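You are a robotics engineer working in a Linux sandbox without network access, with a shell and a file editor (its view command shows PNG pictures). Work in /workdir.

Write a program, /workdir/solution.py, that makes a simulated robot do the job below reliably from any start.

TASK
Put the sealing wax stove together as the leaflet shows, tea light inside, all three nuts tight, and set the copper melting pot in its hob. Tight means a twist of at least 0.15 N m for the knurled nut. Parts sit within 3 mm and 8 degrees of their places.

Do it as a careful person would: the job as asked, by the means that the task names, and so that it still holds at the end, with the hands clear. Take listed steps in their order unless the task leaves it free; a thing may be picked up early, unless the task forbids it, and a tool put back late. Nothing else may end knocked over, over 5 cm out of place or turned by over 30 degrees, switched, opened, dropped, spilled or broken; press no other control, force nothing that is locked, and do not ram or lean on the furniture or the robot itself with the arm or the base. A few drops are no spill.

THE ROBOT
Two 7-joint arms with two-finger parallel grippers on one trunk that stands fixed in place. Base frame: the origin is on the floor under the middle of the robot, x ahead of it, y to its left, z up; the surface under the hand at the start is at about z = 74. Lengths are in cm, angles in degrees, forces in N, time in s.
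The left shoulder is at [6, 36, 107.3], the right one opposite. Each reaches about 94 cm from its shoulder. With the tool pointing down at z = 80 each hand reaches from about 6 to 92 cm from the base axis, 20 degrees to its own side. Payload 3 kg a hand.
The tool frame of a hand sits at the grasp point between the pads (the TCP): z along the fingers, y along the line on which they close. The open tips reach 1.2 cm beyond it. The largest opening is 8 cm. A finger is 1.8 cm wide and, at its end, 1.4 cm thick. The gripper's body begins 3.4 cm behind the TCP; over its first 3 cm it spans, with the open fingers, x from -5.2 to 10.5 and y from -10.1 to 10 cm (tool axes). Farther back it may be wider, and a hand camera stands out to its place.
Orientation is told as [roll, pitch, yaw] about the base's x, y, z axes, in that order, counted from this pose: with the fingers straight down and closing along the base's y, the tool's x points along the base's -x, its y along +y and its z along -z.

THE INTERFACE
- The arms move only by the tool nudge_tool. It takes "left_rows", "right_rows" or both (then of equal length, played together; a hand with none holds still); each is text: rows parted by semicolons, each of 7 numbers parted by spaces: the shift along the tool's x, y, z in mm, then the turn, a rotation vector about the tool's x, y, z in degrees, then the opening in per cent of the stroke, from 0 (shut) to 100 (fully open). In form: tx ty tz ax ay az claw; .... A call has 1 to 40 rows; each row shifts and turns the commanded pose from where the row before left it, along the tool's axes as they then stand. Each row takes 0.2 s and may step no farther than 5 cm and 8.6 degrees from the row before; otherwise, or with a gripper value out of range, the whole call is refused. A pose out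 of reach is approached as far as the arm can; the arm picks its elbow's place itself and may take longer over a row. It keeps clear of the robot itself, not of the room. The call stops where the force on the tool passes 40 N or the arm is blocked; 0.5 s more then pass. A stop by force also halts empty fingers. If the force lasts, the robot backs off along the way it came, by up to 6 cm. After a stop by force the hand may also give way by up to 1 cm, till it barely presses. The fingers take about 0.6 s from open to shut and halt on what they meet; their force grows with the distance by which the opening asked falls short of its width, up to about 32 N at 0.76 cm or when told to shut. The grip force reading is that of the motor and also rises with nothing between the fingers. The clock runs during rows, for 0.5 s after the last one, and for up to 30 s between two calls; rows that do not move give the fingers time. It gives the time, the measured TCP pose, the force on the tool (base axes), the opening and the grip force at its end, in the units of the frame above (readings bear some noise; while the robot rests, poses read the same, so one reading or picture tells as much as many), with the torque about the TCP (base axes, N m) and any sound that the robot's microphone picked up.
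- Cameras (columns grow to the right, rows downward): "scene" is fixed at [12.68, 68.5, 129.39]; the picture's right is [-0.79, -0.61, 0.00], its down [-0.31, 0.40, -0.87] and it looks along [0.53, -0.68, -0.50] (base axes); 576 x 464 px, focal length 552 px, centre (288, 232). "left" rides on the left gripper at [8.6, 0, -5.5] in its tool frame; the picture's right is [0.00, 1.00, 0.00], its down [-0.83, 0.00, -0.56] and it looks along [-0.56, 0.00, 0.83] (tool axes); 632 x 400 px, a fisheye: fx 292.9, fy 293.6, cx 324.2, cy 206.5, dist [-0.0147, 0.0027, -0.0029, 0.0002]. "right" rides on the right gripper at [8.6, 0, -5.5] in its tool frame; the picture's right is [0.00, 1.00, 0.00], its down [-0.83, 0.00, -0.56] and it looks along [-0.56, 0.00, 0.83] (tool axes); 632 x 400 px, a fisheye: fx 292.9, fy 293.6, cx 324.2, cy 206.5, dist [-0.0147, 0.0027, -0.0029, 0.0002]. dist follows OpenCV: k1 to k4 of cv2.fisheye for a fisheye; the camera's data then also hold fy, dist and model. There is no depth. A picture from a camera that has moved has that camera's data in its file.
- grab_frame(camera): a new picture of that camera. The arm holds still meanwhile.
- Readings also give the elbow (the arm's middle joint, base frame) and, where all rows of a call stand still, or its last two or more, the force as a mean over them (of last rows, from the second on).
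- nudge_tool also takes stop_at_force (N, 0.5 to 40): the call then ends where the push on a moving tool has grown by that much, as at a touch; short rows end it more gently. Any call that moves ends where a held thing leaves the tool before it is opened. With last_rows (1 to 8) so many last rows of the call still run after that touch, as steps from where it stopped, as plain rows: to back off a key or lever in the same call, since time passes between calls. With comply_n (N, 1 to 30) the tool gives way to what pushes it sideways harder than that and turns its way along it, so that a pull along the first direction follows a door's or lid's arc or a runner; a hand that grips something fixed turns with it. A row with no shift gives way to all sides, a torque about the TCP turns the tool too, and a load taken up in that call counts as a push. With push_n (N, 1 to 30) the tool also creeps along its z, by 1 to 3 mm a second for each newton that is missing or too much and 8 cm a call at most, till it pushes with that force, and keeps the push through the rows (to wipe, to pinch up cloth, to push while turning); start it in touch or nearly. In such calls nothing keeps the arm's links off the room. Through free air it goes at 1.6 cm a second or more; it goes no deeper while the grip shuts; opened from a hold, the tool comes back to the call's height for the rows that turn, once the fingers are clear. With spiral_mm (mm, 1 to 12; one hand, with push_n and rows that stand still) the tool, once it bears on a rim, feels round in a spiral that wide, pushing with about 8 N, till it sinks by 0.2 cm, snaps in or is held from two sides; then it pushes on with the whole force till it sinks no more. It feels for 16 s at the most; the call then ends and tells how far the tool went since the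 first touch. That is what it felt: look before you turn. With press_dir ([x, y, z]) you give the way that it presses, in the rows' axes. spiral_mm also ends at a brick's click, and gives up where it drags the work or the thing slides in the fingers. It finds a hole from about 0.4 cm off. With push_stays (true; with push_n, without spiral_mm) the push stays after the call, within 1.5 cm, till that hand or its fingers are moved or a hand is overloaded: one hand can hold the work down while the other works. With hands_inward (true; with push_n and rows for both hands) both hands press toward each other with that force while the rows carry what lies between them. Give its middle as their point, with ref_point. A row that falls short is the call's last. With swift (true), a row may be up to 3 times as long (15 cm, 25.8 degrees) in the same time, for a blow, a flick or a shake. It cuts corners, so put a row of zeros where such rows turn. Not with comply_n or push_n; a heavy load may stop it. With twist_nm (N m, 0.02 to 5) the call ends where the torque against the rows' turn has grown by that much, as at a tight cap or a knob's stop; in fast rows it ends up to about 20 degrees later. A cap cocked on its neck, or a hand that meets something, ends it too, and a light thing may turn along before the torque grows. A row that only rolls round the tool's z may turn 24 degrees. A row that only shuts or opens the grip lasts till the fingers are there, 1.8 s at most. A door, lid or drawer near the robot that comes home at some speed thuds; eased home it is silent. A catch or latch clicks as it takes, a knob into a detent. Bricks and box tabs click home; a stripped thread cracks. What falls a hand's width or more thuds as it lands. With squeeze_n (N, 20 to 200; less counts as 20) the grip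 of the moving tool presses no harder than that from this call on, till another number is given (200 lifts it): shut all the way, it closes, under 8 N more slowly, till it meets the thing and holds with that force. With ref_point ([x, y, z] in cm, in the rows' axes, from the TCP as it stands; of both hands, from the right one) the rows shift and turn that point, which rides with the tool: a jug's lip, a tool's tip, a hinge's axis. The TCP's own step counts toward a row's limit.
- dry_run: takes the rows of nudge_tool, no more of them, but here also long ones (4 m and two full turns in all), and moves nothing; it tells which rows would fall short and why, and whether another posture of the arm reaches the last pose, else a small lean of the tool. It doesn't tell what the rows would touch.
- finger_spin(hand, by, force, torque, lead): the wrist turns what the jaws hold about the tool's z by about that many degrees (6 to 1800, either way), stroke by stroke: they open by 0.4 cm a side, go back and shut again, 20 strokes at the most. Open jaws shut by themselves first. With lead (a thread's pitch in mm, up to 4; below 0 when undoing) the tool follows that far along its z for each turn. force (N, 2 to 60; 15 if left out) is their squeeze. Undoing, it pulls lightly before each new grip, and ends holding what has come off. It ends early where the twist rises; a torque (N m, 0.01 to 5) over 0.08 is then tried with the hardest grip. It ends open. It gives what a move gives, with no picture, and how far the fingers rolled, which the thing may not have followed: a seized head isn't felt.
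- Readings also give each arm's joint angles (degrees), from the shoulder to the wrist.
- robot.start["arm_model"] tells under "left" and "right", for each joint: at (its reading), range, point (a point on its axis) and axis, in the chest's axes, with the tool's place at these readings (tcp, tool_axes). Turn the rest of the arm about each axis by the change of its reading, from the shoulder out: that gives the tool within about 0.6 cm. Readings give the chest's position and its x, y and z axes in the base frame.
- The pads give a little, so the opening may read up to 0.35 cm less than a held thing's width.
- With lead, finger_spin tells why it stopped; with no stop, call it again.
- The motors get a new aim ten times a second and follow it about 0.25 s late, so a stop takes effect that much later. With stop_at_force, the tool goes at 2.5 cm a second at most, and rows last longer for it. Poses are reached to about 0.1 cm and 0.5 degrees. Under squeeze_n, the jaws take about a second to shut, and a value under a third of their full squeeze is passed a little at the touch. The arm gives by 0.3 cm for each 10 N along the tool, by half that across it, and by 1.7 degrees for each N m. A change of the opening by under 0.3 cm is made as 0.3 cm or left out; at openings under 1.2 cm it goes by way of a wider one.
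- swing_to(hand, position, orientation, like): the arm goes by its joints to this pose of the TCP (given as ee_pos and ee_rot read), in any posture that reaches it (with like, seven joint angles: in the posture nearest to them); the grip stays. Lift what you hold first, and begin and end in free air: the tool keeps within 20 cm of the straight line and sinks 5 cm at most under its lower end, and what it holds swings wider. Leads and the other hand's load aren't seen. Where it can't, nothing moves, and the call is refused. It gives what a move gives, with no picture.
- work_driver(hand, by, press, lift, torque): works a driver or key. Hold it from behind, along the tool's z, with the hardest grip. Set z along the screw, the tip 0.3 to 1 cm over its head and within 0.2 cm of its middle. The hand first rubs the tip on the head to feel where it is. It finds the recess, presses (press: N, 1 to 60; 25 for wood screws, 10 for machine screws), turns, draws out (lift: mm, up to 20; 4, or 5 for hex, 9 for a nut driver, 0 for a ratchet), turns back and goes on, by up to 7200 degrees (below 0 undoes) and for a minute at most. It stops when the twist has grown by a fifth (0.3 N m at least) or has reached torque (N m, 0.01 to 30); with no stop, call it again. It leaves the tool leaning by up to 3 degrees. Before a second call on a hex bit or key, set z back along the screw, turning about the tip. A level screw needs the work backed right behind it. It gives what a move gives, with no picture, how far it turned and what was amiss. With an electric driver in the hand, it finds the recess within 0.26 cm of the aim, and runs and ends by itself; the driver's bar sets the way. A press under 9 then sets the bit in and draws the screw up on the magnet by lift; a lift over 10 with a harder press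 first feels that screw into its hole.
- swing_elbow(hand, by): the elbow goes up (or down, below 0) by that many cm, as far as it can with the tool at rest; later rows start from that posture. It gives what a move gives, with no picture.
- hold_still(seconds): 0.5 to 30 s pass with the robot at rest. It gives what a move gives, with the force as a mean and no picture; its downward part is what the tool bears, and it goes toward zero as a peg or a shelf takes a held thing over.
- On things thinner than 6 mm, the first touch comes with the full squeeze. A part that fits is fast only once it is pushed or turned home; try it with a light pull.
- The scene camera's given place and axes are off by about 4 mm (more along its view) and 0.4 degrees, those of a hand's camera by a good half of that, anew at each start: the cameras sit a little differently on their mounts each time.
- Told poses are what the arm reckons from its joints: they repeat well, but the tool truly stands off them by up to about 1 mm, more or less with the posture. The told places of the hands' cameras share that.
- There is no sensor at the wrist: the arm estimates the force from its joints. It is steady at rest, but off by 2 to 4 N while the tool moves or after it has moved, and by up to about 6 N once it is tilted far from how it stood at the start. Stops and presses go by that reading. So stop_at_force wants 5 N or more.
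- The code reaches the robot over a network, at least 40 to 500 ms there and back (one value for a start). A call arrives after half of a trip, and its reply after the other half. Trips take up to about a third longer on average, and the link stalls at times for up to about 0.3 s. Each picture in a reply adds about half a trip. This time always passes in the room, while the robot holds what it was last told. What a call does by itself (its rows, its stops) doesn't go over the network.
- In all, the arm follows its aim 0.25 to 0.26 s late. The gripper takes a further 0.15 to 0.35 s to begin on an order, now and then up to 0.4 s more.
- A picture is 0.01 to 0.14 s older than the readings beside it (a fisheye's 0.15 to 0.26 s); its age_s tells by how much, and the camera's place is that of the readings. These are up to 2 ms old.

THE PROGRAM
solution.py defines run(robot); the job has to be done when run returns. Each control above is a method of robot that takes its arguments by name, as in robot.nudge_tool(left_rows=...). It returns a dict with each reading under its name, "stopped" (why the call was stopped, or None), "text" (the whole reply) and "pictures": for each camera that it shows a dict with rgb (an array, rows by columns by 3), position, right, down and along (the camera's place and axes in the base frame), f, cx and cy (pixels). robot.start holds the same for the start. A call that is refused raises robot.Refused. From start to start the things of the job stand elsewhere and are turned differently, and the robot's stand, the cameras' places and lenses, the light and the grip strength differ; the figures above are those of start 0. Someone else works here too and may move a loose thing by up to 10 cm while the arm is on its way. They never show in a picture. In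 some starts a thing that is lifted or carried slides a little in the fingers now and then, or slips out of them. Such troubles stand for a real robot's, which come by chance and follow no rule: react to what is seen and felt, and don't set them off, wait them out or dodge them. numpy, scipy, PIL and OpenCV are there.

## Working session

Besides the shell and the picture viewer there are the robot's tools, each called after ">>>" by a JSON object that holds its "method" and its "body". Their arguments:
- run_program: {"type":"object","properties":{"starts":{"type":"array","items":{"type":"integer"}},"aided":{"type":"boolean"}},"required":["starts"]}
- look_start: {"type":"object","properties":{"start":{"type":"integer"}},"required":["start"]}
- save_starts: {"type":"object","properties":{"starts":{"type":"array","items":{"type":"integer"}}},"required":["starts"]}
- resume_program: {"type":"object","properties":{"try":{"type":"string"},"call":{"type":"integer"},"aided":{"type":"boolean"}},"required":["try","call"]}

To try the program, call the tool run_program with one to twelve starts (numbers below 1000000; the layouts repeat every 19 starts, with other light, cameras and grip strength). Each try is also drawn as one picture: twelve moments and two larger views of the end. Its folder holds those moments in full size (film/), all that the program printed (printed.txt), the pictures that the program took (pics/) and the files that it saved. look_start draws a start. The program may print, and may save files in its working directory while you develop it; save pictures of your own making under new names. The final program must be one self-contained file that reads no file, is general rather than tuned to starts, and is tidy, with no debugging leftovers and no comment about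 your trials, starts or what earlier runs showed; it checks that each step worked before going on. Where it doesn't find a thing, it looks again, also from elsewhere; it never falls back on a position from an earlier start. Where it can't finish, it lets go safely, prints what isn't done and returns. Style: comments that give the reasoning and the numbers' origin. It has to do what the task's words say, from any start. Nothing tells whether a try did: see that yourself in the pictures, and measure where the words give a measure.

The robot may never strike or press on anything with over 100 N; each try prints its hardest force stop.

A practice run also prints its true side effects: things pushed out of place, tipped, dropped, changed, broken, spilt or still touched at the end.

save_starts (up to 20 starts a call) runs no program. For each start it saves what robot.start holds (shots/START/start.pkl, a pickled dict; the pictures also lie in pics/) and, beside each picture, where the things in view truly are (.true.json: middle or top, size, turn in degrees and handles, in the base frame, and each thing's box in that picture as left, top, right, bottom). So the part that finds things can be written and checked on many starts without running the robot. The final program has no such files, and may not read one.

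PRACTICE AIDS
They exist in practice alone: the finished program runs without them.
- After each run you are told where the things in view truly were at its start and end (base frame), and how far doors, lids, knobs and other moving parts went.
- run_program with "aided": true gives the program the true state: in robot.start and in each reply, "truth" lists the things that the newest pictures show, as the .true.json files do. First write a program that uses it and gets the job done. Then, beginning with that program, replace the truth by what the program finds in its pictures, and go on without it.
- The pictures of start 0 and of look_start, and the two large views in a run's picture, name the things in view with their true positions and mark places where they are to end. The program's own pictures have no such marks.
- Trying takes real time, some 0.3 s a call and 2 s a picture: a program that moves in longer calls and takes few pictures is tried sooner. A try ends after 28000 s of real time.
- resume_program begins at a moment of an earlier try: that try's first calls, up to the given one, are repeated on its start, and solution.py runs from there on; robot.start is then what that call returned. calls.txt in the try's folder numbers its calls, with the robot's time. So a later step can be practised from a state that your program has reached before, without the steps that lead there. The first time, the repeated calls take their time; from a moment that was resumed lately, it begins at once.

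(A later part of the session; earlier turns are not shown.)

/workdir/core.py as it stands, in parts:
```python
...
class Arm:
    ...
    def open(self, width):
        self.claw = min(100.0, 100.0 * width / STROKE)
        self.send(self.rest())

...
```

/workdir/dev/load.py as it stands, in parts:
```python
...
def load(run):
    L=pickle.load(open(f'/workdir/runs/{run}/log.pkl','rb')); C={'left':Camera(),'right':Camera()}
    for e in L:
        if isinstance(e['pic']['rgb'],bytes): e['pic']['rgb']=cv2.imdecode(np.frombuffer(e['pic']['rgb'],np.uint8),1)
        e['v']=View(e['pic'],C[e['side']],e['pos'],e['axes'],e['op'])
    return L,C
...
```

```bash
cd /workdir; ls runs/017_start23 runs/017_start23/film; cat runs/017_start23/printed.txt; sed -n 1,5p runs/017_start23/calls.txt | cut -c1-300; sed -n 425,445p runs/017_start23/calls.txt | cut -c1-260; ls runs/015_start2 runs/016_start2; cat dev/xbase.py dev/x1.py dev/x2.py
```

```text
runs/017_start23:
arms.pkl
calls.txt
film
film.png
log.pkl
pics
printed.txt
solution.py
trace.txt

runs/017_start23/film:
00_0s.png
01_39s.png
02_81s.png
03_118s.png
04_171s.png
05_239s.png
06_332s.png
07_458s.png
08_635s.png
09_741s.png
10_869s.png
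11_981s.png
The stove is built.
1 2.0 s nudge_tool
2 2.1 s grab_frame
3 4.0 s nudge_tool
4 4.1 s grab_frame
5 6.4 s nudge_tool
425 702.1 s nudge_tool
426 703.1 s nudge_tool
427 704.1 s nudge_tool
428 706.1 s nudge_tool
429 710.9 s nudge_tool
430 711.9 s nudge_tool
431 712.9 s nudge_tool
432 715.3 s nudge_tool
433 716.5 s nudge_tool
434 717.5 s nudge_tool
435 718.6 s nudge_tool
436 720.0 s nudge_tool
437 721.2 s nudge_tool
438 721.3 s grab_frame
439 722.7 s nudge_tool
440 723.9 s nudge_tool
441 725.2 s nudge_tool
442 726.2 s nudge_tool
443 726.3 s grab_frame
444 727.7 s nudge_tool
445 729.1 s nudge_tool
runs/015_start2:
calls.txt
film
film.png
pics
printed.txt
solution.py

runs/016_start2:
calls.txt
film
film.png
pics
printed.txt
solution.py

# ======== experiment scaffolding
np.set_printoptions(precision=2,suppress=True,linewidth=200)
def T(J,arm,name,near=None):
    t=[t for t in J.robot.grab_frame(camera=arm.side)['truth'] if t['name']==name]
    return min(t,key=lambda t:np.linalg.norm(t['centre']-arm.pos)) if t else None
def setup(robot):
    J=Job(robot)
    for a in J.arms: a.claw=min(100,100*a.opening/8)
    tr=robot.grab_frame(camera='scene')['truth']; b=[t for t in tr if t['name']=='stove base'][0]
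    J.base=Part('base',at_height(b['centre'],BOARD),about_z(b['yaw']-30))
    J.board=Board.__new__(Board); J.board.axes=np.eye(3); J.board.centre=np.array([74,4,0.])
    for k in range(3): J.mounted['pillar',k]=STUDS[k]+UP*DECK; J.mounted['nut',k]=STUDS[k]+UP*(HOB+.1)
    J.mounted['plate',0]=UP*6.8
    return J
def state(J,arm,tag):
    tr=J.robot.grab_frame(camera=arm.side)['truth']
    g=lambda n:min([t for t in tr if t['name']==n] or [dict(centre=np.zeros(3),yaw=0,tilt=0)],key=lambda t:np.linalg.norm(t['centre']-arm.pos))
    n,b,p=g('knurled nut'),g('stove base'),g('hob plate')
    print('%s h%.0f rel %d b%d nz%.1f p%s/%d op%.2f'%(tag,arm.rpy[2],(n['yaw']-b['yaw'])%360,b['yaw'],n['centre'][2],p['centre'][2],p['tilt'],arm.opening),arm.reading('torque')[2],end=' | ')
def run(robot):
    J=setup(robot); w,h=J.arms; import time
    t0=time.time()
    J.use(w); tcp=J.around_nut(w,0,-109.)
    print(tcp)
    for k in range(2):
        J.grip_nut(w); state(J,w,'shut'); r=w.roll(60,row=8.0,twist_nm=0.25); state(J,w,'free%s'%r); w.open(3.8); w.roll(w.rpy[2]+109); print()
    print('time',time.time()-t0)
    # press on a neighbouring nut
    rpy=np.array([0,-42.,60]); spot=J.base.point(STUDS[2]+UP*(HOB+1.5)); press=spot-tool_axes(rpy)@(0.9,0,1.2)
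    outside=press-12*heading(rpy[2])+6*UP
    print('gap',hand_gaps(hand_points(press,rpy,0.),tcp,np.arange(-180,-90,10)))
    h.claw=0.; h.move(h.home,rpy); h.move(press+1.5*UP,rpy,via=[(outside,rpy)],exact=True); h.feel(press-.6*UP,rpy,step=.2); print(h.pos-press)
    h.send(h.rest(3),push_n=12,push_stays=True,press_dir=(h.axes.T@-UP).round(3).tolist())
    print('time',time.time()-t0)
    for k in range(6):
        J.grip_nut(w); state(J,w,'shut'); r=w.roll(50,row=8.0,twist_nm=0.25); a=w.reading('torque')[2]; state(J,w,'held%s'%r); b=w.torque(); w.open(3.8); print(a,b,w.reading('torque')[2],w.torque(),'time %.0f'%(time.time()-t0)); w.roll(w.rpy[2]+109)
def run(robot):
    J=setup(robot); w,h=J.arms; import time
    t0=time.time()
    def el(a): print(a.side,'elbow',a.reading('elbow'),a.reading('joint angles').round())
    el(w); el(h); J.use(w); tcp=J.around_nut(w,0,w.mid_yaw(J.base.pos)+100)
    J.grip_nut(w); w.roll(250); w.open(3.8); state(J,w,'run'); w.move(tcp,(0,0,-60.)); el(w)
    rpy=np.array([0,-58.,60]); spot=J.base.point(STUDS[2]+UP*(HOB+1.5)); press=spot-tool_axes(rpy)@(0.9,0,1.2)
    print('gap',hand_gaps(hand_points(press,rpy,0.),tcp,np.arange(-200,-20,15)),'low',hand_points(press,rpy,0.)[:,2].min())
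    outside=press-12*heading(rpy[2])+8*UP
    h.claw=0.; h.move(outside+4*UP,(0,0,60.)); el(h)
    rows=h.rows_along([(outside,rpy)],4); text="; ".join(" ".join(f"{v:.3f}" for v in (*(10*np.array(r[:3])),*r[3:])) for r in rows)
    print(robot.dry_run(right_rows=text)['text'][:600])
    w.move(tcp,(0,0,-120.))
    h.move(press+1.5*UP,rpy,via=[(outside,rpy)],exact=True); h.feel(press-.6*UP,rpy,step=.2); print(h.pos-press); el(h)
    h.send(h.rest(3),push_n=12,push_stays=True,press_dir=(h.axes.T@-UP).round(3).tolist())
    for k,(sw,tw,sq) in enumerate([(60,.25,26),(60,.25,26),(60,.25,26),(25,0,26),(25,0,26),(40,0,26),(25,0,200),(60,.25,26)]):
        w.move(tcp,(0,0,-100.),exact=True); w.shut(sq); z=w.reading('torque')[2]
        r=w.roll(sw,row=8.0,**(dict(twist_nm=tw) if tw else {})); a=w.reading('torque')[2]; state(J,w,'%s %s'%(sw,r)); b=w.torque(); f=h.reading('force'); w.open(3.8)
        print(z,a,b,w.reading('torque')[2],w.torque(),'hf',f-h.reading('force'),w.pos-tcp,'t%.0f'%(time.time()-t0))
    state(J,w,'end')
```

```bash
cd /workdir; cat runs/015_start2/trace.txt | cut -c1-200 | head -70; echo; cat runs/016_start2/trace.txt | cut -c1-200 | head -70
```

```text
cat: runs/015_start2/trace.txt: No such file or directory
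cat: runs/016_start2/trace.txt: No such file or directory
```

```bash
cd /workdir; cat runs/015_start2/printed.txt | cut -c1-260 | head -30; echo; cat runs/016_start2/printed.txt | cut -c1-260 | head -30; python - <<'E'
import pickle
d=pickle.load(open('shots/0/start.pkl','rb'))
print(d.keys())
print(d['text'][:1500])
E
cat shots/0/pics/*scene.true.json | head -c 1500
```

```text
[69.8   7.04 83.8 ]
shut h-109 rel 170 b49 nz82.9 p81.9/0 op2.41 0.03 | freeFalse h-169 rel 115 b44 nz82.9 p81.9/0 op2.41 -0.18 | 
shut h-109 rel 113 b47 nz83.0 p81.9/1 op2.41 0.06 | freeFalse h-169 rel 56 b44 nz82.9 p81.9/0 op2.41 -0.02 | 
time 65.9379529953003
gap [-1.08 -0.62 -0.09  0.59  1.47  1.83  1.98  1.49  1.34]
[ 0.02 -0.07  0.02]
time 81.02555918693542
shut h-109 rel 53 b47 nz82.9 p81.9/0 op2.41 0.04 | heldFalse h-159 rel 5 b45 nz82.8 p81.9/0 op2.41 -0.03 | -0.03 -0.04 0.0 0.0 time 109
shut h-109 rel 4 b47 nz82.8 p81.9/0 op2.38 -0.05 | heldFalse h-159 rel 319 b45 nz82.8 p81.9/0 op2.38 -0.02 | -0.02 -0.03 0.0 0.0 time 140
shut h-109 rel 312 b47 nz82.9 p81.9/0 op2.38 0.0 | heldFalse h-159 rel 263 b45 nz82.8 p81.9/0 op2.38 -0.04 | -0.04 -0.04 0.0 0.0 time 170
shut h-109 rel 259 b47 nz82.8 p81.9/0 op2.41 -0.06 | heldFalse h-159 rel 211 b45 nz82.8 p81.9/0 op2.41 -0.06 | -0.06 -0.05 -0.08 -0.07 time 201
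shut h-109 rel 210 b47 nz82.8 p81.9/0 op2.41 -0.15 | heldTrue h-158 rel 172 b45 nz82.8 p81.9/0 op2.38 -0.17 | -0.17 -0.15 -0.1 -0.09 time 232
shut h-109 rel 172 b47 nz82.8 p81.9/0 op2.41 -0.05 | heldTrue h-130 rel 170 b46 nz82.8 p81.9/0 op2.38 -0.12 | -0.12 -0.11 -0.04 -0.04 time 259

left elbow [ 36.1   36.8  119.91] [-14.  57.  50.  87. -49.  58. -83.]
right elbow [ 10.2   -5.19 117.41] [-84. -64. 118. 111. 126.  35. -83.]
run h-222 rel 284 b45 nz82.8 p81.9/0 op3.77 0.07 | left elbow [ 35.2   34.31 121.8 ] [ -7.  52.  40.  88. -38.  54. -15.]
gap [-0.97  0.01  0.22  1.39  2.24  2.78  2.5   2.12  0.76 -0.41 -0.96 -0.92] low 77.93872497883306
right elbow [ 11.71 -11.98 128.7 ] [-84. -45. 101. 114.  49.  66. -65.]
every row is in reach
[ 0.04 -0.05  0.02]
right elbow [ 19.   -10.9  123.71] [-104.  -50.  129.  113.  134.   54. -124.]
60 False h-160 rel 235 b39 nz82.8 p81.9/1 op2.38 -0.13 | -0.02 -0.13 -0.12 -0.13 -0.13 hf [ 0.3  0.1 -0.2] [0.01 0.03 0.03] t133
60 False h-160 rel 177 b38 nz82.8 p81.9/0 op2.38 -0.09 | -0.03 -0.09 -0.08 -0.13 -0.13 hf [-0.1  0.1  0.2] [0.   0.02 0.04] t175
60 True h-124 rel 160 b37 nz82.8 p81.9/0 op2.38 -0.03 | -0.07 -0.03 -0.03 -0.11 -0.11 hf [ 0.1  0.  -0.3] [0.05 0.04 0.06] t209
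25 False h-125 rel 159 b37 nz82.8 p81.9/0 op2.41 0.13 | -0.02 0.13 0.05 -0.07 -0.07 hf [-0.2 -0.2  0.3] [ 0.01 -0.02 -0.02] t233
25 False h-125 rel 159 b36 nz82.8 p81.9/0 op2.38 0.12 | -0.04 0.12 0.06 -0.09 -0.09 hf [-0.3  0.  -2.1] [ 0.07 -0.01 -0.01] t264
40 False h-140 rel 159 b36 nz82.8 p81.9/0 op2.41 -0.05 | 0.06 -0.05 -0.02 -0.14 -0.15 hf [ 0.1 -0.3 -1.7] [ 0.11 -0.03  0.07] t297
25 False h-124 rel 157 b35 nz82.8 p81.9/0 op2.35 0.33 | -0.05 0.33 0.25 0.1 0.1 hf [-0.4 -0.2  0.2] [ 0.13 -0.07  0.06] t332
60 True h-104 rel 156 b36 nz82.8 p81.9/0 op2.41 -0.13 | -0.17 -0.13 -0.14 -0.1 -0.09 hf [-0.1  0.2  0.1] [0.02 0.04 0.02] t359
end h-104 rel 156 b36 nz82.8 p81.9/0 op3.81 -0.09 | 
dict_keys(['stopped', 'text', 'time', 'left_ee_pos', 'left_ee_rot', 'left_force', 'left_torque', 'left_opening', 'left_grasp_force', 'left_joint angles', 'left_elbow', 'right_ee_pos', 'right_ee_rot', 'right_force', 'right_torque', 'right_opening', 'right_grasp_force', 'right_joint angles', 'right_elbow', 'chest position', 'chest axes', 'pictures', 'arm_model'])
time: 0.0
left_ee_pos: [56.79, 20.64, 104.54]
left_ee_rot: [0.0, 0.0, 0.1]
left_force: [0.0, 0.0, 0.0]
left_torque: [0.0, 0.0, 0.0]
left_opening: 7.99
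left_grasp_force: 0.0
left_joint angles: [10.6, -1.4, 6.2, 124.1, 0.2, 57.2, 16.8]
left_elbow: [13.1, 33.79, 139.1]
right_ee_pos: [51.27, -14.51, 104.36]
right_ee_rot: [0.0, 0.0, 0.0]
right_force: [0.0, 0.0, 0.0]
right_torque: [0.0, 0.0, 0.0]
right_opening: 7.99
right_grasp_force: 0.0
right_joint angles: [19.9, -6.1, 5.4, 130.0, 0.7, 56.1, 24.9]
right_elbow: [10.2, -33.6, 139.59]
chest position: [-0.01, 0.01, 107.31]
chest axes: [[1.0, 0.0004, 0.0], [-0.0004, 1.0, 0.0], [0.0, 0.0, 1.0]]
{"time_s": 0.0, "things": [{"name": "stove base", "centre": [72.6, 2.4, 79.0], "size": [13.1, 13.1, 8.3], "yaw": 97.0, "tilt": 0, "foot_top_z": [74.9, 83.2], "box": [215, 192, 287, 262]}, {"name": "tea light", "centre": [55.0, -32.3, 75.5], "size": [3.8, 3.8, 1.6], "yaw": -132.0, "tilt": 26, "foot_top_z": [73.6, 77.4], "box": [411, 191, 431, 209]}, {"name": "brass pillar", "centre": [76.3, 22.8, 77.2], "size": [1.4, 1.4, 4.6], "yaw": -6.0, "tilt": 0, "foot_top_z": [74.9, 79.5], "box": [146, 261, 158, 289]}, {"name": "brass pillar", "centre": [61.6, 5.4, 77.2], "size": [1.4, 1.4, 4.6], "yaw": 179.0, "tilt": 0, "foot_top_z": [74.9, 79.5], "box": [284, 246, 292, 273]}, {"name": "brass pillar", "centre": [57.6, 37.5, 77.2], "size": [1.4, 1.4, 4.6], "yaw": -109.0, "tilt": 0, "foot_top_z": [74.9, 79.5], "box": [150, 361, 165, 396]}, {"name": "hob plate", "centre": [63.1, 19.1, 76.5], "size": [11.7, 11.7, 0.4], "yaw": -89.0, "tilt": 0, "foot_top_z": [76.3, 76.7], "box": [188, 275, 264, 323]}, {"name": "copper melting pot", "centre": [59.7, -17.8, 76.2], "size": [4.2, 4.2, 2.6], "yaw": -150.0, "tilt": 0, "foot_top_z": [74.9, 77.5], "box": [356, 206, 378, 225]}, {"name": "knurled nut", "centre": [67.6, -10.2, 75.6], "size": [2.5, 2.5, 1.4], "yaw": -79.0, "tilt": 0, "foot_top_z": [74.9, 76.3], "box":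 [306, 216, 319, 227]}, {"name": "knurled nut", "centre": [61.0, -30.1, 75.6], "size": [2.5, 2.5, 1.4], "yaw": -116.0, "tilt": 0, "foot_top_z": [74.9, 76.3], "box": [385, 190, 397, 200]}, {
```

```bash
cd /workdir; grep -l finger_spin runs/*/solution.py | head -20; grep -n finger_spin src_v1/*.py dev/*.py | cut -c1-220; for r in $(grep -l finger_spin runs/*/calls.txt | head -8); do d=$(dirname $r); echo "## $d"; cat $d/printed.txt $d/trace.txt 2>/dev/null | grep -i "rolled\|spin" | cut -c1-300 | head -8; done
```

```text
runs/008_start3/solution.py
runs/009_start3/solution.py
runs/011_start3/solution.py
dev/e5.py:40:        r=b.last=robot.finger_spin(hand=h,by=720,lead=1.0,torque=0.2); say(r); b.show(h); tr(b,h,'nut','base')
dev/e6.py:28:    r=b.last=robot.finger_spin(hand=h,by=60,lead=1.0,torque=0.3); say(r); st(b,h,'spin')
## runs/008_start3
   SAY ['fingers rolled: 720.0', 'strokes: 6']
   SAY ['fingers rolled: 720.0', 'strokes: 6']
   SAY ['fingers rolled: 720.0', 'strokes: 6']
## runs/009_start3
dict_keys(['stopped', 'text', 'time', 'left_ee_pos', 'left_ee_rot', 'left_force', 'left_mean force', 'left_torque', 'left_opening', 'left_grasp_force', 'left_joint angles', 'left_elbow', 'right_ee_pos', 'right_ee_rot', 'right_force', 'right_mean force', 'right_torque', 'right_opening', 'right_grasp_
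   SAY ['fingers rolled: 292.0', 'strokes: 4', 'stopped: the twist at the wrist rose to the torque asked for']
dict_keys(['stopped', 'text', 'time', 'left_ee_pos', 'left_ee_rot', 'left_force', 'left_mean force', 'left_torque', 'left_opening', 'left_grasp_force', 'left_joint angles', 'left_elbow', 'right_ee_pos', 'right_ee_rot', 'right_force', 'right_mean force', 'right_torque', 'right_opening', 'right_grasp_
   SAY ['fingers rolled: 31.0', 'strokes: 1', 'stopped: the grip shut on nothing']
dict_keys(['stopped', 'text', 'time', 'left_ee_pos', 'left_ee_rot', 'left_force', 'left_mean force', 'left_torque', 'left_opening', 'left_grasp_force', 'left_joint angles', 'left_elbow', 'right_ee_pos', 'right_ee_rot', 'right_force', 'right_mean force', 'right_torque', 'right_opening', 'right_grasp_
## runs/010_start3
## runs/011_start3
   SAY ['fingers rolled: 60.0', 'strokes: 2']
spin [59.99, -8.24, 83.81] [0.3, -0.4, 10.5] F [0.6, -1.5, 0.0] T [0.24, 0.17, -0.2] 3.84 LF [0.6, 4.3, 12.2] -0.12 [('base', [64.3, -9.5, 79.1], 74.0), (' nut', [60.0, -8.2, 82.9], -82.0)] None 
```

```bash
cd /workdir; cat runs/008_start3/printed.txt | cut -c1-260 | tail -14; echo; grep -v dict_keys runs/009_start3/printed.txt | cut -c1-260 | tail -24; echo; cat runs/011_start3/printed.txt | cut -c1-230 | tail -30
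```

```text
   TRUE knurled nut [60.2, -8.6, 83.2] -32.0 0 {}
   TRUE knurled nut [76.8, -29.6, 75.6] -164.0 0 {}
   SAY ['fingers rolled: 720.0', 'strokes: 6']
t230.0 right aim None pos [60.2, -8.59, 83.89] [-0.4, 0.5, 18.8] F [-1.0, -1.4, -0.5] T [0.19, -0.04, -0.01] op 3.78 0.2
   TRUE stove base [64.6, -9.6, 79.0] 77.0 0 {}
   TRUE knurled nut [65.0, -24.4, 75.6] -136.0 0 {}
   TRUE knurled nut [60.2, -8.6, 83.0] -27.0 0 {}
   TRUE knurled nut [76.8, -29.6, 75.6] -164.0 0 {}
   SAY ['fingers rolled: 720.0', 'strokes: 6']
t281.4 right aim None pos [60.07, -8.61, 83.72] [-1.4, 0.4, 18.4] F [-1.3, -0.3, 0.1] T [0.28, -0.12, -0.09] op 3.78 0.0
   TRUE stove base [64.6, -9.6, 79.0] 77.0 0 {}
   TRUE knurled nut [65.0, -24.4, 75.6] -136.0 0 {}
   TRUE knurled nut [60.1, -8.6, 82.8] -27.0 0 {}
   TRUE knurled nut [76.8, -29.6, 75.6] -164.0 0 {}

   SAY ['fingers rolled: 292.0', 'strokes: 4', 'stopped: the twist at the wrist rose to the torque asked for']
t312.3 right aim None pos [59.93, -8.85, 83.72] [-0.3, -1.0, -42.1] F [0.3, -0.4, 0.3] T [0.28, 0.09, -0.13] op 3.78 0.0
   TRUE stove base [55.1, -7.2, 78.9] -106.0 3 {}
   TRUE hob plate [55.0, -7.2, 81.7] 134.0 3 {}
   TRUE knurled nut [65.0, -24.4, 75.6] -136.0 0 {}
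   TRUE knurled nut [59.4, -8.4, 82.8] 126.0 3 {}
   TRUE knurled nut [76.8, -29.6, 75.6] -164.0 0 {}
   SAY ['fingers rolled: 31.0', 'strokes: 1', 'stopped: the grip shut on nothing']
t330.3 right aim None pos [59.85, -8.88, 83.65] [-0.9, -1.0, -17.4] F [0.1, -1.5, -0.6] T [0.31, 0.11, 0.07] op 0.0 20.5
   TRUE stove base [54.1, -5.9, 78.8] -105.0 9 {}
   TRUE hob plate [53.6, -6.0, 81.6] 134.0 8 {}
   TRUE knurled nut [65.0, -24.4, 75.6] -136.0 0 {}
   TRUE knurled nut [57.9, -7.2, 83.1] 126.0 9 {}
   TRUE knurled nut [76.8, -29.6, 75.6] -164.0 0 {}

turn [60.07, -8.58, 83.69] [0.1, 0.0, 49.4] F [1.3, -0.5, -2.0] T [0.27, 0.16, 0.11] 2.41 LF [1.4, 1.0, 13.8] -0.2 [('base', [64.6, -9.6, 79.0], 76.0), (' nut', [60.1, -8.5, 82.8], -76.0)] None 
turn [60.09, -8.56, 83.69] [0.0, 0.0, 41.5] F [-1.4, -1.8, 0.8] T [0.32, -0.09, 0.09] 2.41 LF [2.1, 0.9, 11.4] -0.19 [('base', [64.6, -9.6, 79.0], 76.0), (' nut', [60.1, -8.5, 82.8], -76.0)] None 
turn [60.06, -8.59, 83.69] [0.1, 0.0, 33.4] F [-0.2, -1.7, 0.9] T [0.38, 0.07, 0.0] 2.38 LF [2.2, 0.9, 11.4] -0.17 [('base', [64.6, -9.6, 79.1], 76.0), (' nut', [60.1, -8.5, 82.8], -76.0)] None 
turn [60.07, -8.58, 83.7] [0.1, -0.1, 25.9] F [-0.5, 1.3, 0.5] T [0.34, 0.09, 0.36] 2.38 LF [2.7, 0.4, 11.2] -0.18 [('base', [64.6, -9.6, 79.1], 76.0), (' nut', [60.1, -8.5, 82.8], -76.0)] None 
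turn [60.08, -8.57, 83.71] [0.2, 0.0, 17.4] F [-1.7, 0.9, 0.6] T [0.45, 0.02, 0.18] 2.41 LF [3.1, 0.2, 11.3] -0.17 [('base', [64.6, -9.6, 79.1], 76.0), (' nut', [60.1, -8.5, 82.8], -76.0)] None 
turn [60.09, -8.57, 83.7] [0.2, 0.5, 9.3] F [-1.5, 1.4, 0.3] T [0.29, -0.03, -0.11] 2.41 LF [2.3, 0.6, 11.3] -0.16 [('base', [64.6, -9.6, 79.1], 76.0), (' nut', [60.1, -8.5, 82.8], -76.0)] None 
turn [60.09, -8.57, 83.7] [-0.2, 0.4, 1.4] F [-2.1, 1.1, 0.3] T [0.32, -0.03, -0.2] 2.38 LF [2.0, 0.5, 11.1] -0.14 [('base', [64.6, -9.6, 79.1], 76.0), (' nut', [60.1, -8.5, 82.8], -76.0)] None 
t322.1 right aim None pos [60.07, -8.57, 83.72] [-0.2, 0.3, 1.4] F [-0.9, -1.6, -0.1] T [0.36, -0.03, -0.21] op 3.88 0.0
open [60.07, -8.57, 83.72] [-0.2, 0.3, 1.4] F [-0.9, -1.6, -0.1] T [0.36, -0.03, -0.21] 3.88 LF [1.1, 1.4, 11.6] -0.13 [('base', [64.6, -9.6, 79.0], 76.0), (' nut', [60.1, -8.5, 82.8], -76.0)] None 
back [60.15, -8.66, 83.64] [-0.1, 0.3, 65.4] F [-1.5, 0.0, 0.4] T [0.17, -0.14, -0.07] 3.88 LF [1.1, 1.4, 11.7] -0.12 [('base', [64.6, -9.6, 79.0], 76.0), (' nut', [60.1, -8.5, 82.8], -76.0)] None 
t325.0 right aim None pos [60.09, -8.57, 83.65] [0.3, 0.1, 65.1] F [-1.5, -0.3, -1.4] T [0.29, 0.05, 0.0] op 2.39 26.0
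shut [60.09, -8.57, 83.65] [0.3, 0.1, 65.1] F [-1.5, -0.3, -1.4] T [0.29, 0.05, 0.0] 2.39 LF [1.3, 0.6, 11.4] 0.02 [('base', [64.6, -9.6, 79.1], 76.0), (' nut', [60.1, -8.5, 82.8], -76.0)] None 
STOP stopped in row 3 (right hand): the torque grew by the amount asked; the commanded pose is now the measured one
fast [60.03, -8.59, 83.67] [0.1, -0.1, 53.6] F [-1.0, -0.7, 1.2] T [0.23, 0.03, -0.05] 2.38 LF [0.7, 1.9, 11.4] 0.03 [('base', [64.6, -9.6, 79.1], 76.0), (' nut', [60.1, -8.5, 82.8], -80.0)] stopped in row 3 (right hand): the torq
t327.7 right aim None pos [60.03, -8.59, 83.7] [0.1, 0.0, 53.1] F [0.3, -0.2, 0.1] T [0.2, 0.17, -0.09] op 3.88 0.2
open [60.03, -8.59, 83.7] [0.1, 0.0, 53.1] F [0.3, -0.2, 0.1] T [0.2, 0.17, -0.09] 3.88 LF [0.3, 1.8, 11.4] 0.01 [('base', [64.5, -9.6, 79.0], 76.0), (' nut', [60.1, -8.5, 82.8], -80.0)] None 
t329.1 right aim [60.1 -8.6 83.7] pos [60.08, -8.59, 83.63] [0.1, 0.0, 65.3] F [-1.9, -1.7, 1.1] T [0.35, 0.03, -0.04] op 3.88 0.1
t330.3 right aim None pos [60.08, -8.54, 83.66] [0.1, 0.0, 65.3] F [-3.1, -0.1, -1.0] T [0.29, 0.07, -0.06] op 2.41 25.6
shut [60.08, -8.54, 83.66] [0.1, 0.0, 65.3] F [-3.1, -0.1, -1.0] T [0.29, 0.07, -0.06] 2.41 LF [1.0, 0.9, 11.1] 0.01 [('base', [64.5, -9.6, 79.1], 76.0), (' nut', [60.1, -8.5, 82.8], -80.0)] None 
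STOP stopped in row 3 (right hand): the torque grew by the amount asked; the commanded pose is now the measured one
fast [60.06, -8.55, 83.67] [0.2, 0.0, 53.8] F [0.3, -0.4, -0.3] T [0.4, 0.18, 0.04] 2.38 LF [1.1, 0.9, 11.4] 0.03 [('base', [64.5, -9.6, 79.1], 76.0), (' nut', [60.1, -8.5, 82.8], -80.0)] stopped in row 3 (right hand): the torque 
t333.0 right aim None pos [60.05, -8.56, 83.68] [0.1, -0.1, 53.8] F [0.9, -2.3, -0.2] T [0.41, 0.21, 0.06] op 3.88 0.0
open [60.05, -8.56, 83.68] [0.1, -0.1, 53.8] F [0.9, -2.3, -0.2] T [0.41, 0.21, 0.06] 3.88 LF [0.1, 1.4, 11.5] 0.01 [('base', [64.5, -9.6, 79.0], 76.0), (' nut', [60.1, -8.5, 82.8], -80.0)] None 
t334.3 right aim [60.1 -8.6 83.7] pos [60.14, -8.62, 83.68] [0.1, 0.0, 65.1] F [1.3, -0.2, 0.3] T [0.29, 0.15, 0.02] op 3.88 0.0
t335.6 right aim None pos [60.09, -8.61, 83.68] [0.2, 0.0, 65.1] F [-2.2, -0.4, 1.1] T [0.4, 0.11, 0.02] op 2.41 26.5
shut [60.09, -8.61, 83.68] [0.2, 0.0, 65.1] F [-2.2, -0.4, 1.1] T [0.4, 0.11, 0.02] 2.41 LF [0.8, 1.0, 12.4] -0.02 [('base', [64.6, -9.6, 79.1], 76.0), (' nut', [60.1, -8.5, 82.8], -80.0)] None 
t336.9 right aim None pos [60.09, -8.6, 83.69] [0.2, 0.0, 65.1] F [-0.2, -1.0, 1.5] T [0.4, 0.03, 0.01] op 3.82 0.1
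t338.5 right aim [60.1 -8.6 83.7] pos [60.11, -8.64, 83.69] [-0.1, 0.1, 34.8] F [1.4, -1.8, 0.2] T [0.35, 0.21, -0.1] op 3.82 0.1
   SAY ['fingers rolled: 60.0', 'strokes: 2']
spin [59.99, -8.24, 83.81] [0.3, -0.4, 10.5] F [0.6, -1.5, 0.0] T [0.24, 0.17, -0.2] 3.84 LF [0.6, 4.3, 12.2] -0.12 [('base', [64.3, -9.5, 79.1], 74.0), (' nut', [60.0, -8.2, 82.9], -82.0)] None 
```

```bash
cd /workdir; awk '/== nut 1/{f=1} f' runs/017_start20/trace.txt | grep -v "STOP force" | sed 's/  */ /g' | cut -c1-170 | head -60; for s in 19 23 25 31 34 37; do echo "## $s"; awk '/== running down/{f=1} /== nut|== tight/{f=0} f' runs/017_start$s/trace.txt | grep "stroke\|==" | awk '/==/{printf "\n"} /stroke/{printf "%s ", $5; if (/rel/) printf "[rel %s] ", $(NF-2)}'; echo; done
```

```text
 332.5 == nut 1 call 210
 337.4 examine left nut [69.78 6.94 74.9 ] err [-0.02 0.04 -0. ] tilt 0/0
 337.4 pick nut [69.83 7.13 76.48] [ 0 -16 255]
 350.4 picked, hover support 0.87
 356.4 watch pic 68 op 2.38 err [ 0.01 -0.04 -0.03] tilt 0/1
 356.4 locate 0.71 err [-0.07 0.04 0.05] tilt 0/0 dyaw -0.5
 361.3 feel False left 0.23 [-4. 1. 3.9] [-0.09 -0.2 0.06]
 361.3 lowered True [70.02 0.12 84.2 ] [ 0.5 -16.5 -30.3] high -0.02
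 370.1 inspect left 0.80 [66.27 -2.33] 30 err [-0.03 -0.03 0.05] tilt 0/0 dyaw -1.1
 370.1 measure ('nut', 0) 0.87 [ 0.08 -0.04 -0.01]
 370.1 == running down nut 1 call 235
 383.5 stroke 247 twist 0.07 [-2.8 -1.7 -0.7] 
 391.3 stroke 247 twist -0.08 [-2.9 0.3 -0.2] 
 399.1 stroke 247 twist 0.06 [-1.4 0. -0.7] 
 406.9 stroke 247 twist 0.00 [-2.1 0.7 0.5] 
 414.7 stroke 247 twist -0.04 [-2.5 -2.3 -1.3] 
 422.7 stroke 247 twist -0.10 [-2.1 -0.2 0.7] 
 430.9 stroke 247 twist 0.07 [-2.8 -0.3 -0.7] nut [ 0.04 0.1 -0.78] rel 210 base 59
 438.8 inspect left 0.78 [66.34 -2.27] 29 err [ 0.04 -0.07 0.05] tilt 0/0 dyaw -0.5
 438.8 measure ('nut', 0) 0.87 [ 0.06 -0.08 0.04]
 438.8 == nut 2 call 271
 447.9 examine right nut [ 67.37 -11.92 74.9 ] err [-0.03 -0.02 -0. ] tilt 0/0
 447.9 pick nut [ 67.27 -12.09 76.48] [ 0 -16 60]
 456.1 picked, hover support 0.88
 458.9 watch pic 76 op 2.44 err [ 0.01 0.06 -0.05] tilt 0/0
 458.9 locate 0.75 err [ 0.08 -0.08 0.05] tilt 0/0 dyaw 0.5
 462.0 #287 STOP row 6 (right hand): fo 
 464.0 feel True left 0.24 [-0.5 1.9 -0.2] [ 0.06 0.12 -0.12]
 464.0 watch pic 77 op 2.44 err [ 0.07 0.04 -0.01] tilt 0/0
 464.0 lowered True [62.14 -0. 84.28] [ 0.5 -16. 30.2] high -0.01
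 472.5 inspect right 0.71 [66.27 -2.28] 29 err [-0.03 0.02 0.05] tilt 0/0 dyaw -0.1
 472.5 measure ('nut', 1) 0.67 [-0.07 0.08 0.25]
 472.5 == running down nut 2 call 294
 488.2 stroke 247 twist -0.02 [ 1.1 0.3 -0.3] 
 497.5 stroke 247 twist 0.05 [-0.7 -1.6 1. ] 
 505.3 stroke 247 twist 0.00 [ 0.4 -0.5 -0.2] 
 513.1 stroke 247 twist 0.01 [-0.1 -1.1 -0.7] 
 522.6 stroke 247 twist 0.06 [-0.1 -1.4 -0.5] 
 531.9 stroke 247 twist -0.06 [ 0.3 -0.1 -0.5] 
 539.7 stroke 247 twist -0.11 [-0.9 -0.6 -0.6] nut [-0.07 -0.04 -0.86] rel 190 base 59
 545.6 inspect right 0.71 [66.24 -2.27] 29 err [-0.06 0.03 0.05] tilt 0/0 dyaw -0.5
 545.6 measure ('nut', 1) 0.60 [-0.01 0.02 0.28]
 545.6 !! MISHAP in run_down the nut has not run down its thread pic 81 call 330 [(array([ 56.01, 36.03, 101.92]), array([-0.3, -0.1, 0.4]), 3.78), (array([66.78, -0.91, 
 555.2 survey pot(79,-19|0.91) nut(60,-28|0.93)
 573.5 stroke 220 twist 0.03 [ 0.7 -1.3 0.4] 
 580.9 stroke 220 twist 0.20 [-1.6 -0.1 -1. ] 
 588.5 stroke 220 twist -0.16 [-1.9 -2.2 1.9] 
 596.1 !! MISHAP in locate the stove is no longer where it was seen pic 87 call 357 [(array([67.55, -2.03, 92.08]), array([0.2, 0. , 7.4]), 3.78), (array([ 56.02, -35.98,
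 606.0 !! MISHAP in survey the stove's base is not to be seen pic 91 call 365 [(array([ 55.91, 7.96, 101.93]), array([ 0.1, -0.1, 0. ]), 8.0), (array([ 55.96, -36.04, 102
 616.9 !! MISHAP in survey the stove's base is not to be seen pic 95 call 373 [(array([ 55.96, 8. , 101.95]), array([-0.1, 0.3, 0. ]), 8.0), (array([ 55.91, -36.04, 101.9
 627.6 !! MISHAP in survey the stove's base is not to be seen pic 99 call 381 [(array([ 55.97, 8. , 102.04]), array([-0.1, -0.1, 0. ]), 8.0), (array([ 56.05, -36.11, 102.
## 19

0.02 -0.02 -0.13 -0.04 0.10 0.01 0.00 [rel 232] 
0.00 -0.03 -0.13 -0.03 -0.04 0.06 0.02 [rel 321] 
0.06 0.01 -0.15 -0.01 -0.06 0.00 0.02 [rel 254] 
## 23

0.02 0.02 0.01 0.06 -0.05 -0.03 0.05 [rel 46] 
0.01 0.03 0.02 0.01 0.01 -0.17 -0.06 [rel 323] 
0.04 0.01 0.06 0.01 -0.01 -0.01 0.01 [rel 92] 
## 25

0.04 -0.13 -0.03 -0.03 -0.08 0.07 0.07 [rel 195] 
-0.06 0.26 0.01 0.00 0.10 -0.06 -0.03 [rel 242] 
-0.23 -0.08 0.03 -0.06 -0.02 -0.05 0.00 [rel 248] 
## 31

0.02 0.12 -0.04 -0.06 0.10 0.02 -0.18 [rel 62] 
0.04 0.11 -0.05 0.07 -0.03 -0.09 -0.01 [rel 348] 
0.09 -0.08 -0.04 0.06 0.06 -0.04 -0.06 [rel 351] 
## 34

0.00 -0.10 -0.13 -0.01 -0.01 -0.01 -0.01 [rel 105] 
-0.13 0.06 0.09 -0.09 -0.09 -0.02 -0.12 [rel 69] 
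0.02 0.02 -0.02 0.06 0.03 0.01 0.02 [rel 69] 
## 37
```

View /workdir/runs/017_start20/film.png

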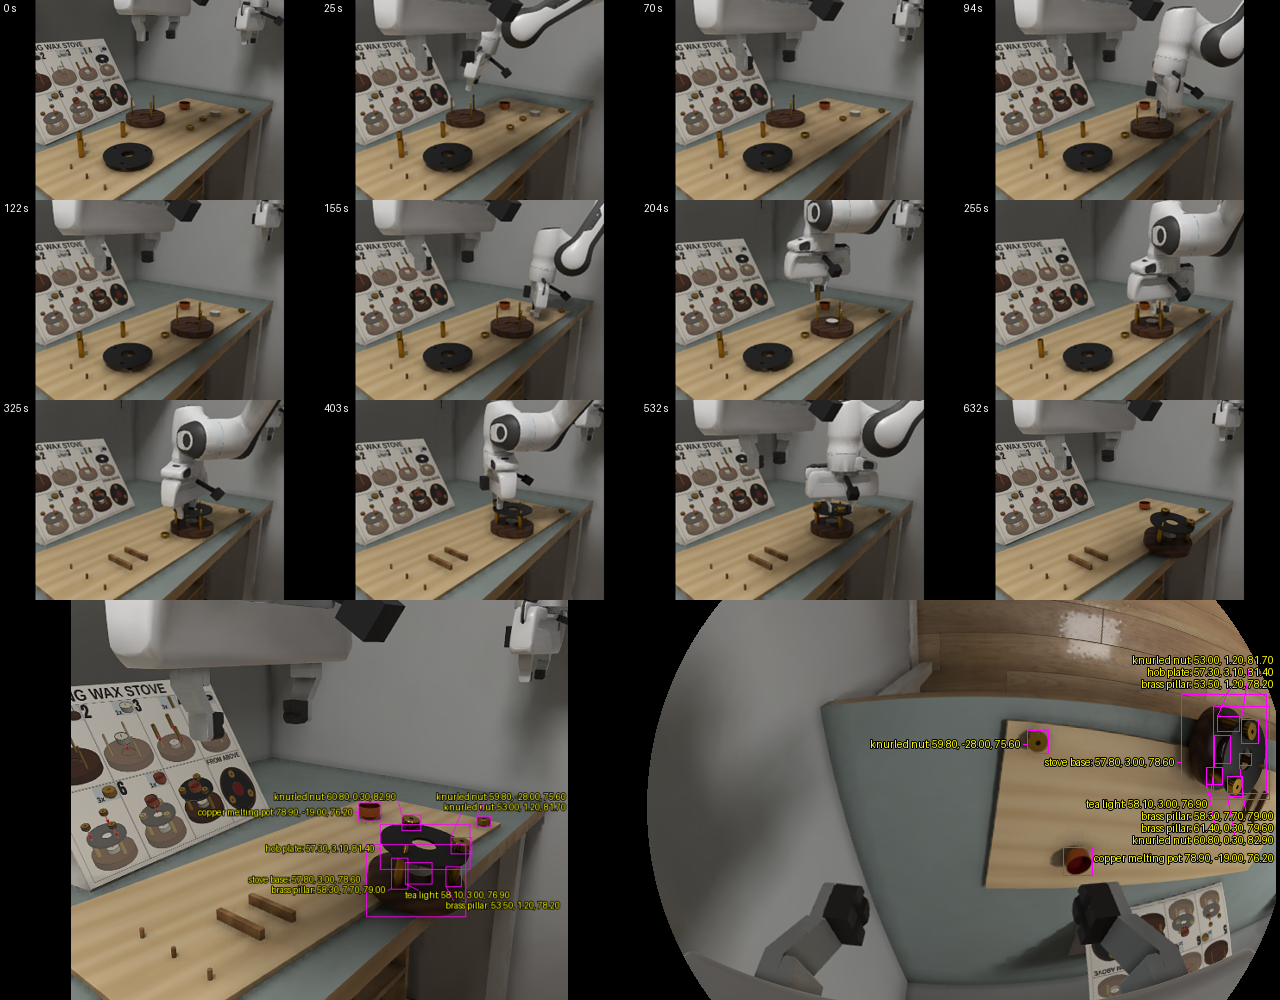

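```bash
cd /workdir; for s in 19 25 29 31 37; do echo "## $s"; grep -B4 -A1 '!!' runs/017_start$s/trace.txt | grep -v "stroke\|STOP force\|^--" | grep -v "tighten" | sed 's/  */ /g; s/\[(array.*//' | cut -c1-140 | head -24; done; echo "## 34"; grep -B3 '!!' runs/017_start34/trace.txt | sed 's/  */ /g' | cut -c1-330 | head -12
```

```text
## 19
 187.7 watch pic 39 op 3.66 err [0.08 0.04 0.14] tilt 0/0
 187.7 locate 0.89 err [0.02 0.08 0.05] tilt 0/0 dyaw -0.1
 191.3 #115 STOP row 29 (right hand): f 
 198.0 feel True left 0.34 [-1.5 0.3 -0.6] [-0.1 -0.15 0.07]
 198.0 !! MISHAP in watch the tea light is not in the fingers as it should be pic 40 call 116 
 204.0 watch pic 41 op 3.66 err [-0. 0.03 0.07] tilt 0/0
1048.0 survey pot(60,-18|0.92)
1242.5 survey pot(60,-18|0.94)
1378.7 survey pot(60,-18|0.95)
1511.3 survey pot(60,-18|0.95)
## 25
 83.0 watch pic 19 op 3.65 err [ 0.04 -0.02 -0.03] tilt 0/0
 83.0 locate 0.86 err [0.06 0. 0.05] tilt 0/0 dyaw -0.4
 84.3 #49 STOP row 29 (right hand): f 
 91.0 feel True left 0.25 [-1.1 -1.5 0.7] [0.29 0.05 0.02]
 91.0 !! MISHAP in watch the tea light is not in the fingers as it should be pic 20 call 50 
 96.8 watch pic 21 op 3.65 err [ 0.06 -0. 0.04] tilt 0/0
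 852.1 survey pot(75,-17|0.95)
## 29
 163.4 watch pic 35 op 3.68 err [-0.04 -0.01 0.07] tilt 0/0
 163.4 locate 0.91 err [ 0.08 -0.01 0.05] tilt 0/0 dyaw 0.2
 167.1 #99 STOP row 29 (right hand): f 
 173.9 feel True left 0.26 [-0.4 0.5 0.8] [ 0.12 -0.13 0.21]
 173.9 !! MISHAP in watch the tea light is not in the fingers as it should be pic 36 call 100 
 180.0 watch pic 37 op 3.68 err [ 0.05 0.07 -0.03] tilt 0/0
 237.3 watch pic 47 op 3.64 err [ 0.05 0.03 -0. ] tilt 0/0
 237.3 locate 0.94 err [0.09 0.09 0.05] tilt 0/0 dyaw 0.2
 241.0 #141 STOP row 29 (right hand): f 
 247.7 feel True left 0.20 [-0.6 0. 0.4] [ 0.17 -0.23 0.24]
 247.7 !! MISHAP in watch the tea light is not in the fingers as it should be pic 48 call 142 
 253.8 watch pic 49 op 3.64 err [ 0.06 0.01 -0.06] tilt 0/0
 312.1 watch pic 59 op 3.64 err [-0.02 0.03 -0. ] tilt 0/0
 312.1 locate 0.92 err [0.08 0.08 0.05] tilt 0/0 dyaw 0.2
 316.6 #183 STOP row 29 (right hand): f 
 323.0 feel True left 0.51 [0.9 1.2 0.4] [ 0.03 -0.11 0.35]
 323.0 !! MISHAP in watch the tea light is not in the fingers as it should be pic 60 call 184 
 329.9 watch pic 61 op 3.68 err [-0.05 -0.04 0.09] tilt 0/1
 386.4 watch pic 71 op 3.68 err [ 0.04 0.03 -0.03] tilt 0/0
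 386.4 locate 0.92 err [0.08 0.08 0.05] tilt 0/0 dyaw 0.2
 390.2 #223 STOP row 29 (right hand): f 
 397.0 feel True left 0.26 [ 0.4 -0.3 0.7] [ 0.05 -0.18 0.28]
 397.0 !! MISHAP in watch the tea light is not in the fingers as it should be pic 72 call 224 
 403.2 watch pic 73 op 3.64 SLIDE [-0.04 -0.01 0.51] err [0.14 0.08 0. ] tilt 1/1
## 31
 185.6 watch pic 33 op 3.66 err [-0.05 0.04 0.03] tilt 0/1
 185.6 locate 0.90 err [-0.02 0.06 0.05] tilt 0/0 dyaw -0.2
 189.8 #106 STOP row 29 (right hand): f 
 196.6 feel True left 0.26 [-0.6 0.3 1.4] [ 0.08 -0.08 0.06]
 196.6 !! MISHAP in watch the tea light is not in the fingers as it should be pic 34 call 107 
 203.2 watch pic 35 op 3.66 err [ 0.01 0.07 -0. ] tilt 0/0
 264.5 watch pic 45 op 3.66 err [0.04 0.03 0.05] tilt 0/0
 264.5 locate 0.89 err [0. 0.04 0.05] tilt 0/0 dyaw -0.2
 268.6 #146 STOP row 29 (right hand): f 
 275.2 feel True left 0.60 [1.2 0.7 1. ] [0.04 0.1 0.11]
 275.2 !! MISHAP in watch the tea light is not in the fingers as it should be pic 46 call 147 
 281.8 watch pic 47 op 3.63 SLIDE [-0.05 0. 0.3 ] err [0.1 0.07 0.01] tilt 0/1
 345.2 watch pic 57 op 3.66 err [0.03 0.08 0.05] tilt 0/0
 345.2 locate 0.88 err [0.02 0.04 0.05] tilt 0/0 dyaw -0.2
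 349.4 #188 STOP row 29 (right hand): f 
 356.2 feel True left 0.22 [1.8 0.5 1.5] [ 0. 0.1 -0.08]
 356.2 !! MISHAP in watch the tea light is not in the fingers as it should be pic 58 call 189 
 361.6 watch pic 59 op 3.66 err [ 0.07 0.07 -0.01] tilt 0/0
 447.9 examine right pillar [ 73.48 -11.65 74.9 ] err [0.08 0.05 0. ] tilt 0/0
 447.9 pick pillar [ 73.48 -11.65 78.7 ] [ 0 0 45]
 456.6 picked, hover support 0.93
 456.6 #241 STOP row 4 (right hand): the held thing left the tool; the commanded pose is now the measured one 
 458.2 !! MISHAP in send the part slipped out of the fingers pic 74 call 241 
 468.5 survey pla(69,20|0.85) pot(78,-32|0.95) nut(60,-24|0.93 t48) nut(60,-16|0.88 t54) nut(81,12|0.80) pil(73,-12|0.86) pil(73,33|0.81) pi
## 37
 127.1 calib [array([-0.28, 0.1 , -0.13, -0.03, 0.51, -0.16]), array([ 0.07, -0.2 , 0.12, -0.07, 0.29, -0.13])] err [ 0.06 -0.03 0.05] tilt 
 127.1 == tea light call 75
 136.0 examine right tea light [ 75.38 -36.17 74.9 ] err [ 0.08 -0.07 0. ] tilt 0/0
 136.0 pick tea light [ 75.29 -36.17 77. ] [ 0 -6 0]
 147.3 !! MISHAP in pick the fingers did not close on the tea light pic 31 call 85 
 160.2 survey pla(63,10|0.82) tea(80,-30|0.91) pot(62,-24|0.92) nut(56,-34|0.96) nut(54,3|0.88 t30) nut(74,-29|0.80) pil(67,26|0.86) pil(51,
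 194.4 watch pic 39 op 3.67 err [ 0.08 -0.08 -0. ] tilt 0/0
 194.4 locate 0.84 err [ 0.04 -0.05 0.05] tilt 0/0 dyaw -0.2
 198.1 #113 STOP row 29 (right hand): f 
 205.0 feel True left 0.28 [-0.6 -0.5 0.4] [0. 0.1 0.13]
 205.0 !! MISHAP in watch the tea light is not in the fingers as it should be pic 40 call 114 
 211.2 watch pic 41 op 3.67 err [ 0.06 -0.05 0.07] tilt 0/0
 269.8 watch pic 51 op 3.67 err [ 0.07 -0.09 -0.04] tilt 0/0
 269.8 locate 0.85 err [ 0.01 -0.07 0.05] tilt 0/0 dyaw -0.2
 273.6 #154 STOP row 29 (right hand): f 
 280.2 feel True left 0.24 [-1.3 1.3 -0.5] [-0.05 -0.12 0.01]
 280.2 !! MISHAP in watch the tea light is not in the fingers as it should be pic 52 call 155 
 286.3 watch pic 53 op 3.67 err [ 0.04 -0.11 -0.02] tilt 0/0
 529.0 inspect left 0.81 [61.53 -8.19] 45 err [0.13 0.01 0.05] tilt 0/0 dyaw -1.0
 529.0 measure ('plate', 0) 0.72 [ 0.01 -0.03 0.04]
 529.0 == nut 1 call 298
 535.3 examine left nut [53.86 3.44 74.48] err [0.05 0.05 0.14] tilt 37/34
 535.3 !! MISHAP in shift the nut cannot be gripped where it lies pic 95 call 302 
 546.6 survey pot(62,-24|0.93) nut(56,-34|0.95) nut(54,3|0.85 t36) nut(74,-29|0.76)
## 34
 807.9 inspect left 0.85 [61.62 -8.65] 100 err [ 0.02 -0.05 0.05] tilt 0/0 dyaw 0.1
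 807.9 hold left [ 57.89 -12.21 84.98] [ 0. -62. 70.] -151.0 -71.0
 815.8 #476 STOP row 16 (right hand): the arm was blocked (forearm on something outside); the commanded pose is now the measured one 
 821.0 !! MISHAP in move the hand met something on its way pic 108 call 476 [(array([60.64, -4.29, 83.76]), array([ -0.2, 0.4, -110.9]), 3.84), (array([ 53.73, -26.32, 93.16]), array([ -2. , -45.6, 72. ]), 0.0)]
--
 846.0 inspect left 0.87 [61.6 -8.66] 100 err [ 0. -0.06 0.05] tilt 0/0 dyaw 0.1
 846.0 hold left [ 57.87 -12.21 84.98] [ 0. -62. 70.] -151.0 -71.0
 853.7 #495 STOP row 15 (right hand): the arm was blocked (forearm on something outside); the commanded pose is now the measured one 
 858.0 !! MISHAP in move the hand met something on its way pic 114 call 495 [(array([60.82, -4.17, 83.72]), array([ 0.1, -0.1, -110.8]), 3.78), (array([ 53.1 , -30.34, 94.2 ]), array([ -0.2, -34.8, 69.9]), 0.0)]
--
 884.6 inspect left 0.85 [61.59 -8.64] 100 err [-0.01 -0.04 0.05] tilt 0/0 dyaw -0.0
 884.6 hold left [ 57.85 -12.2 84.98] [ 0. -62. 70.] -151.0 -71.0
```

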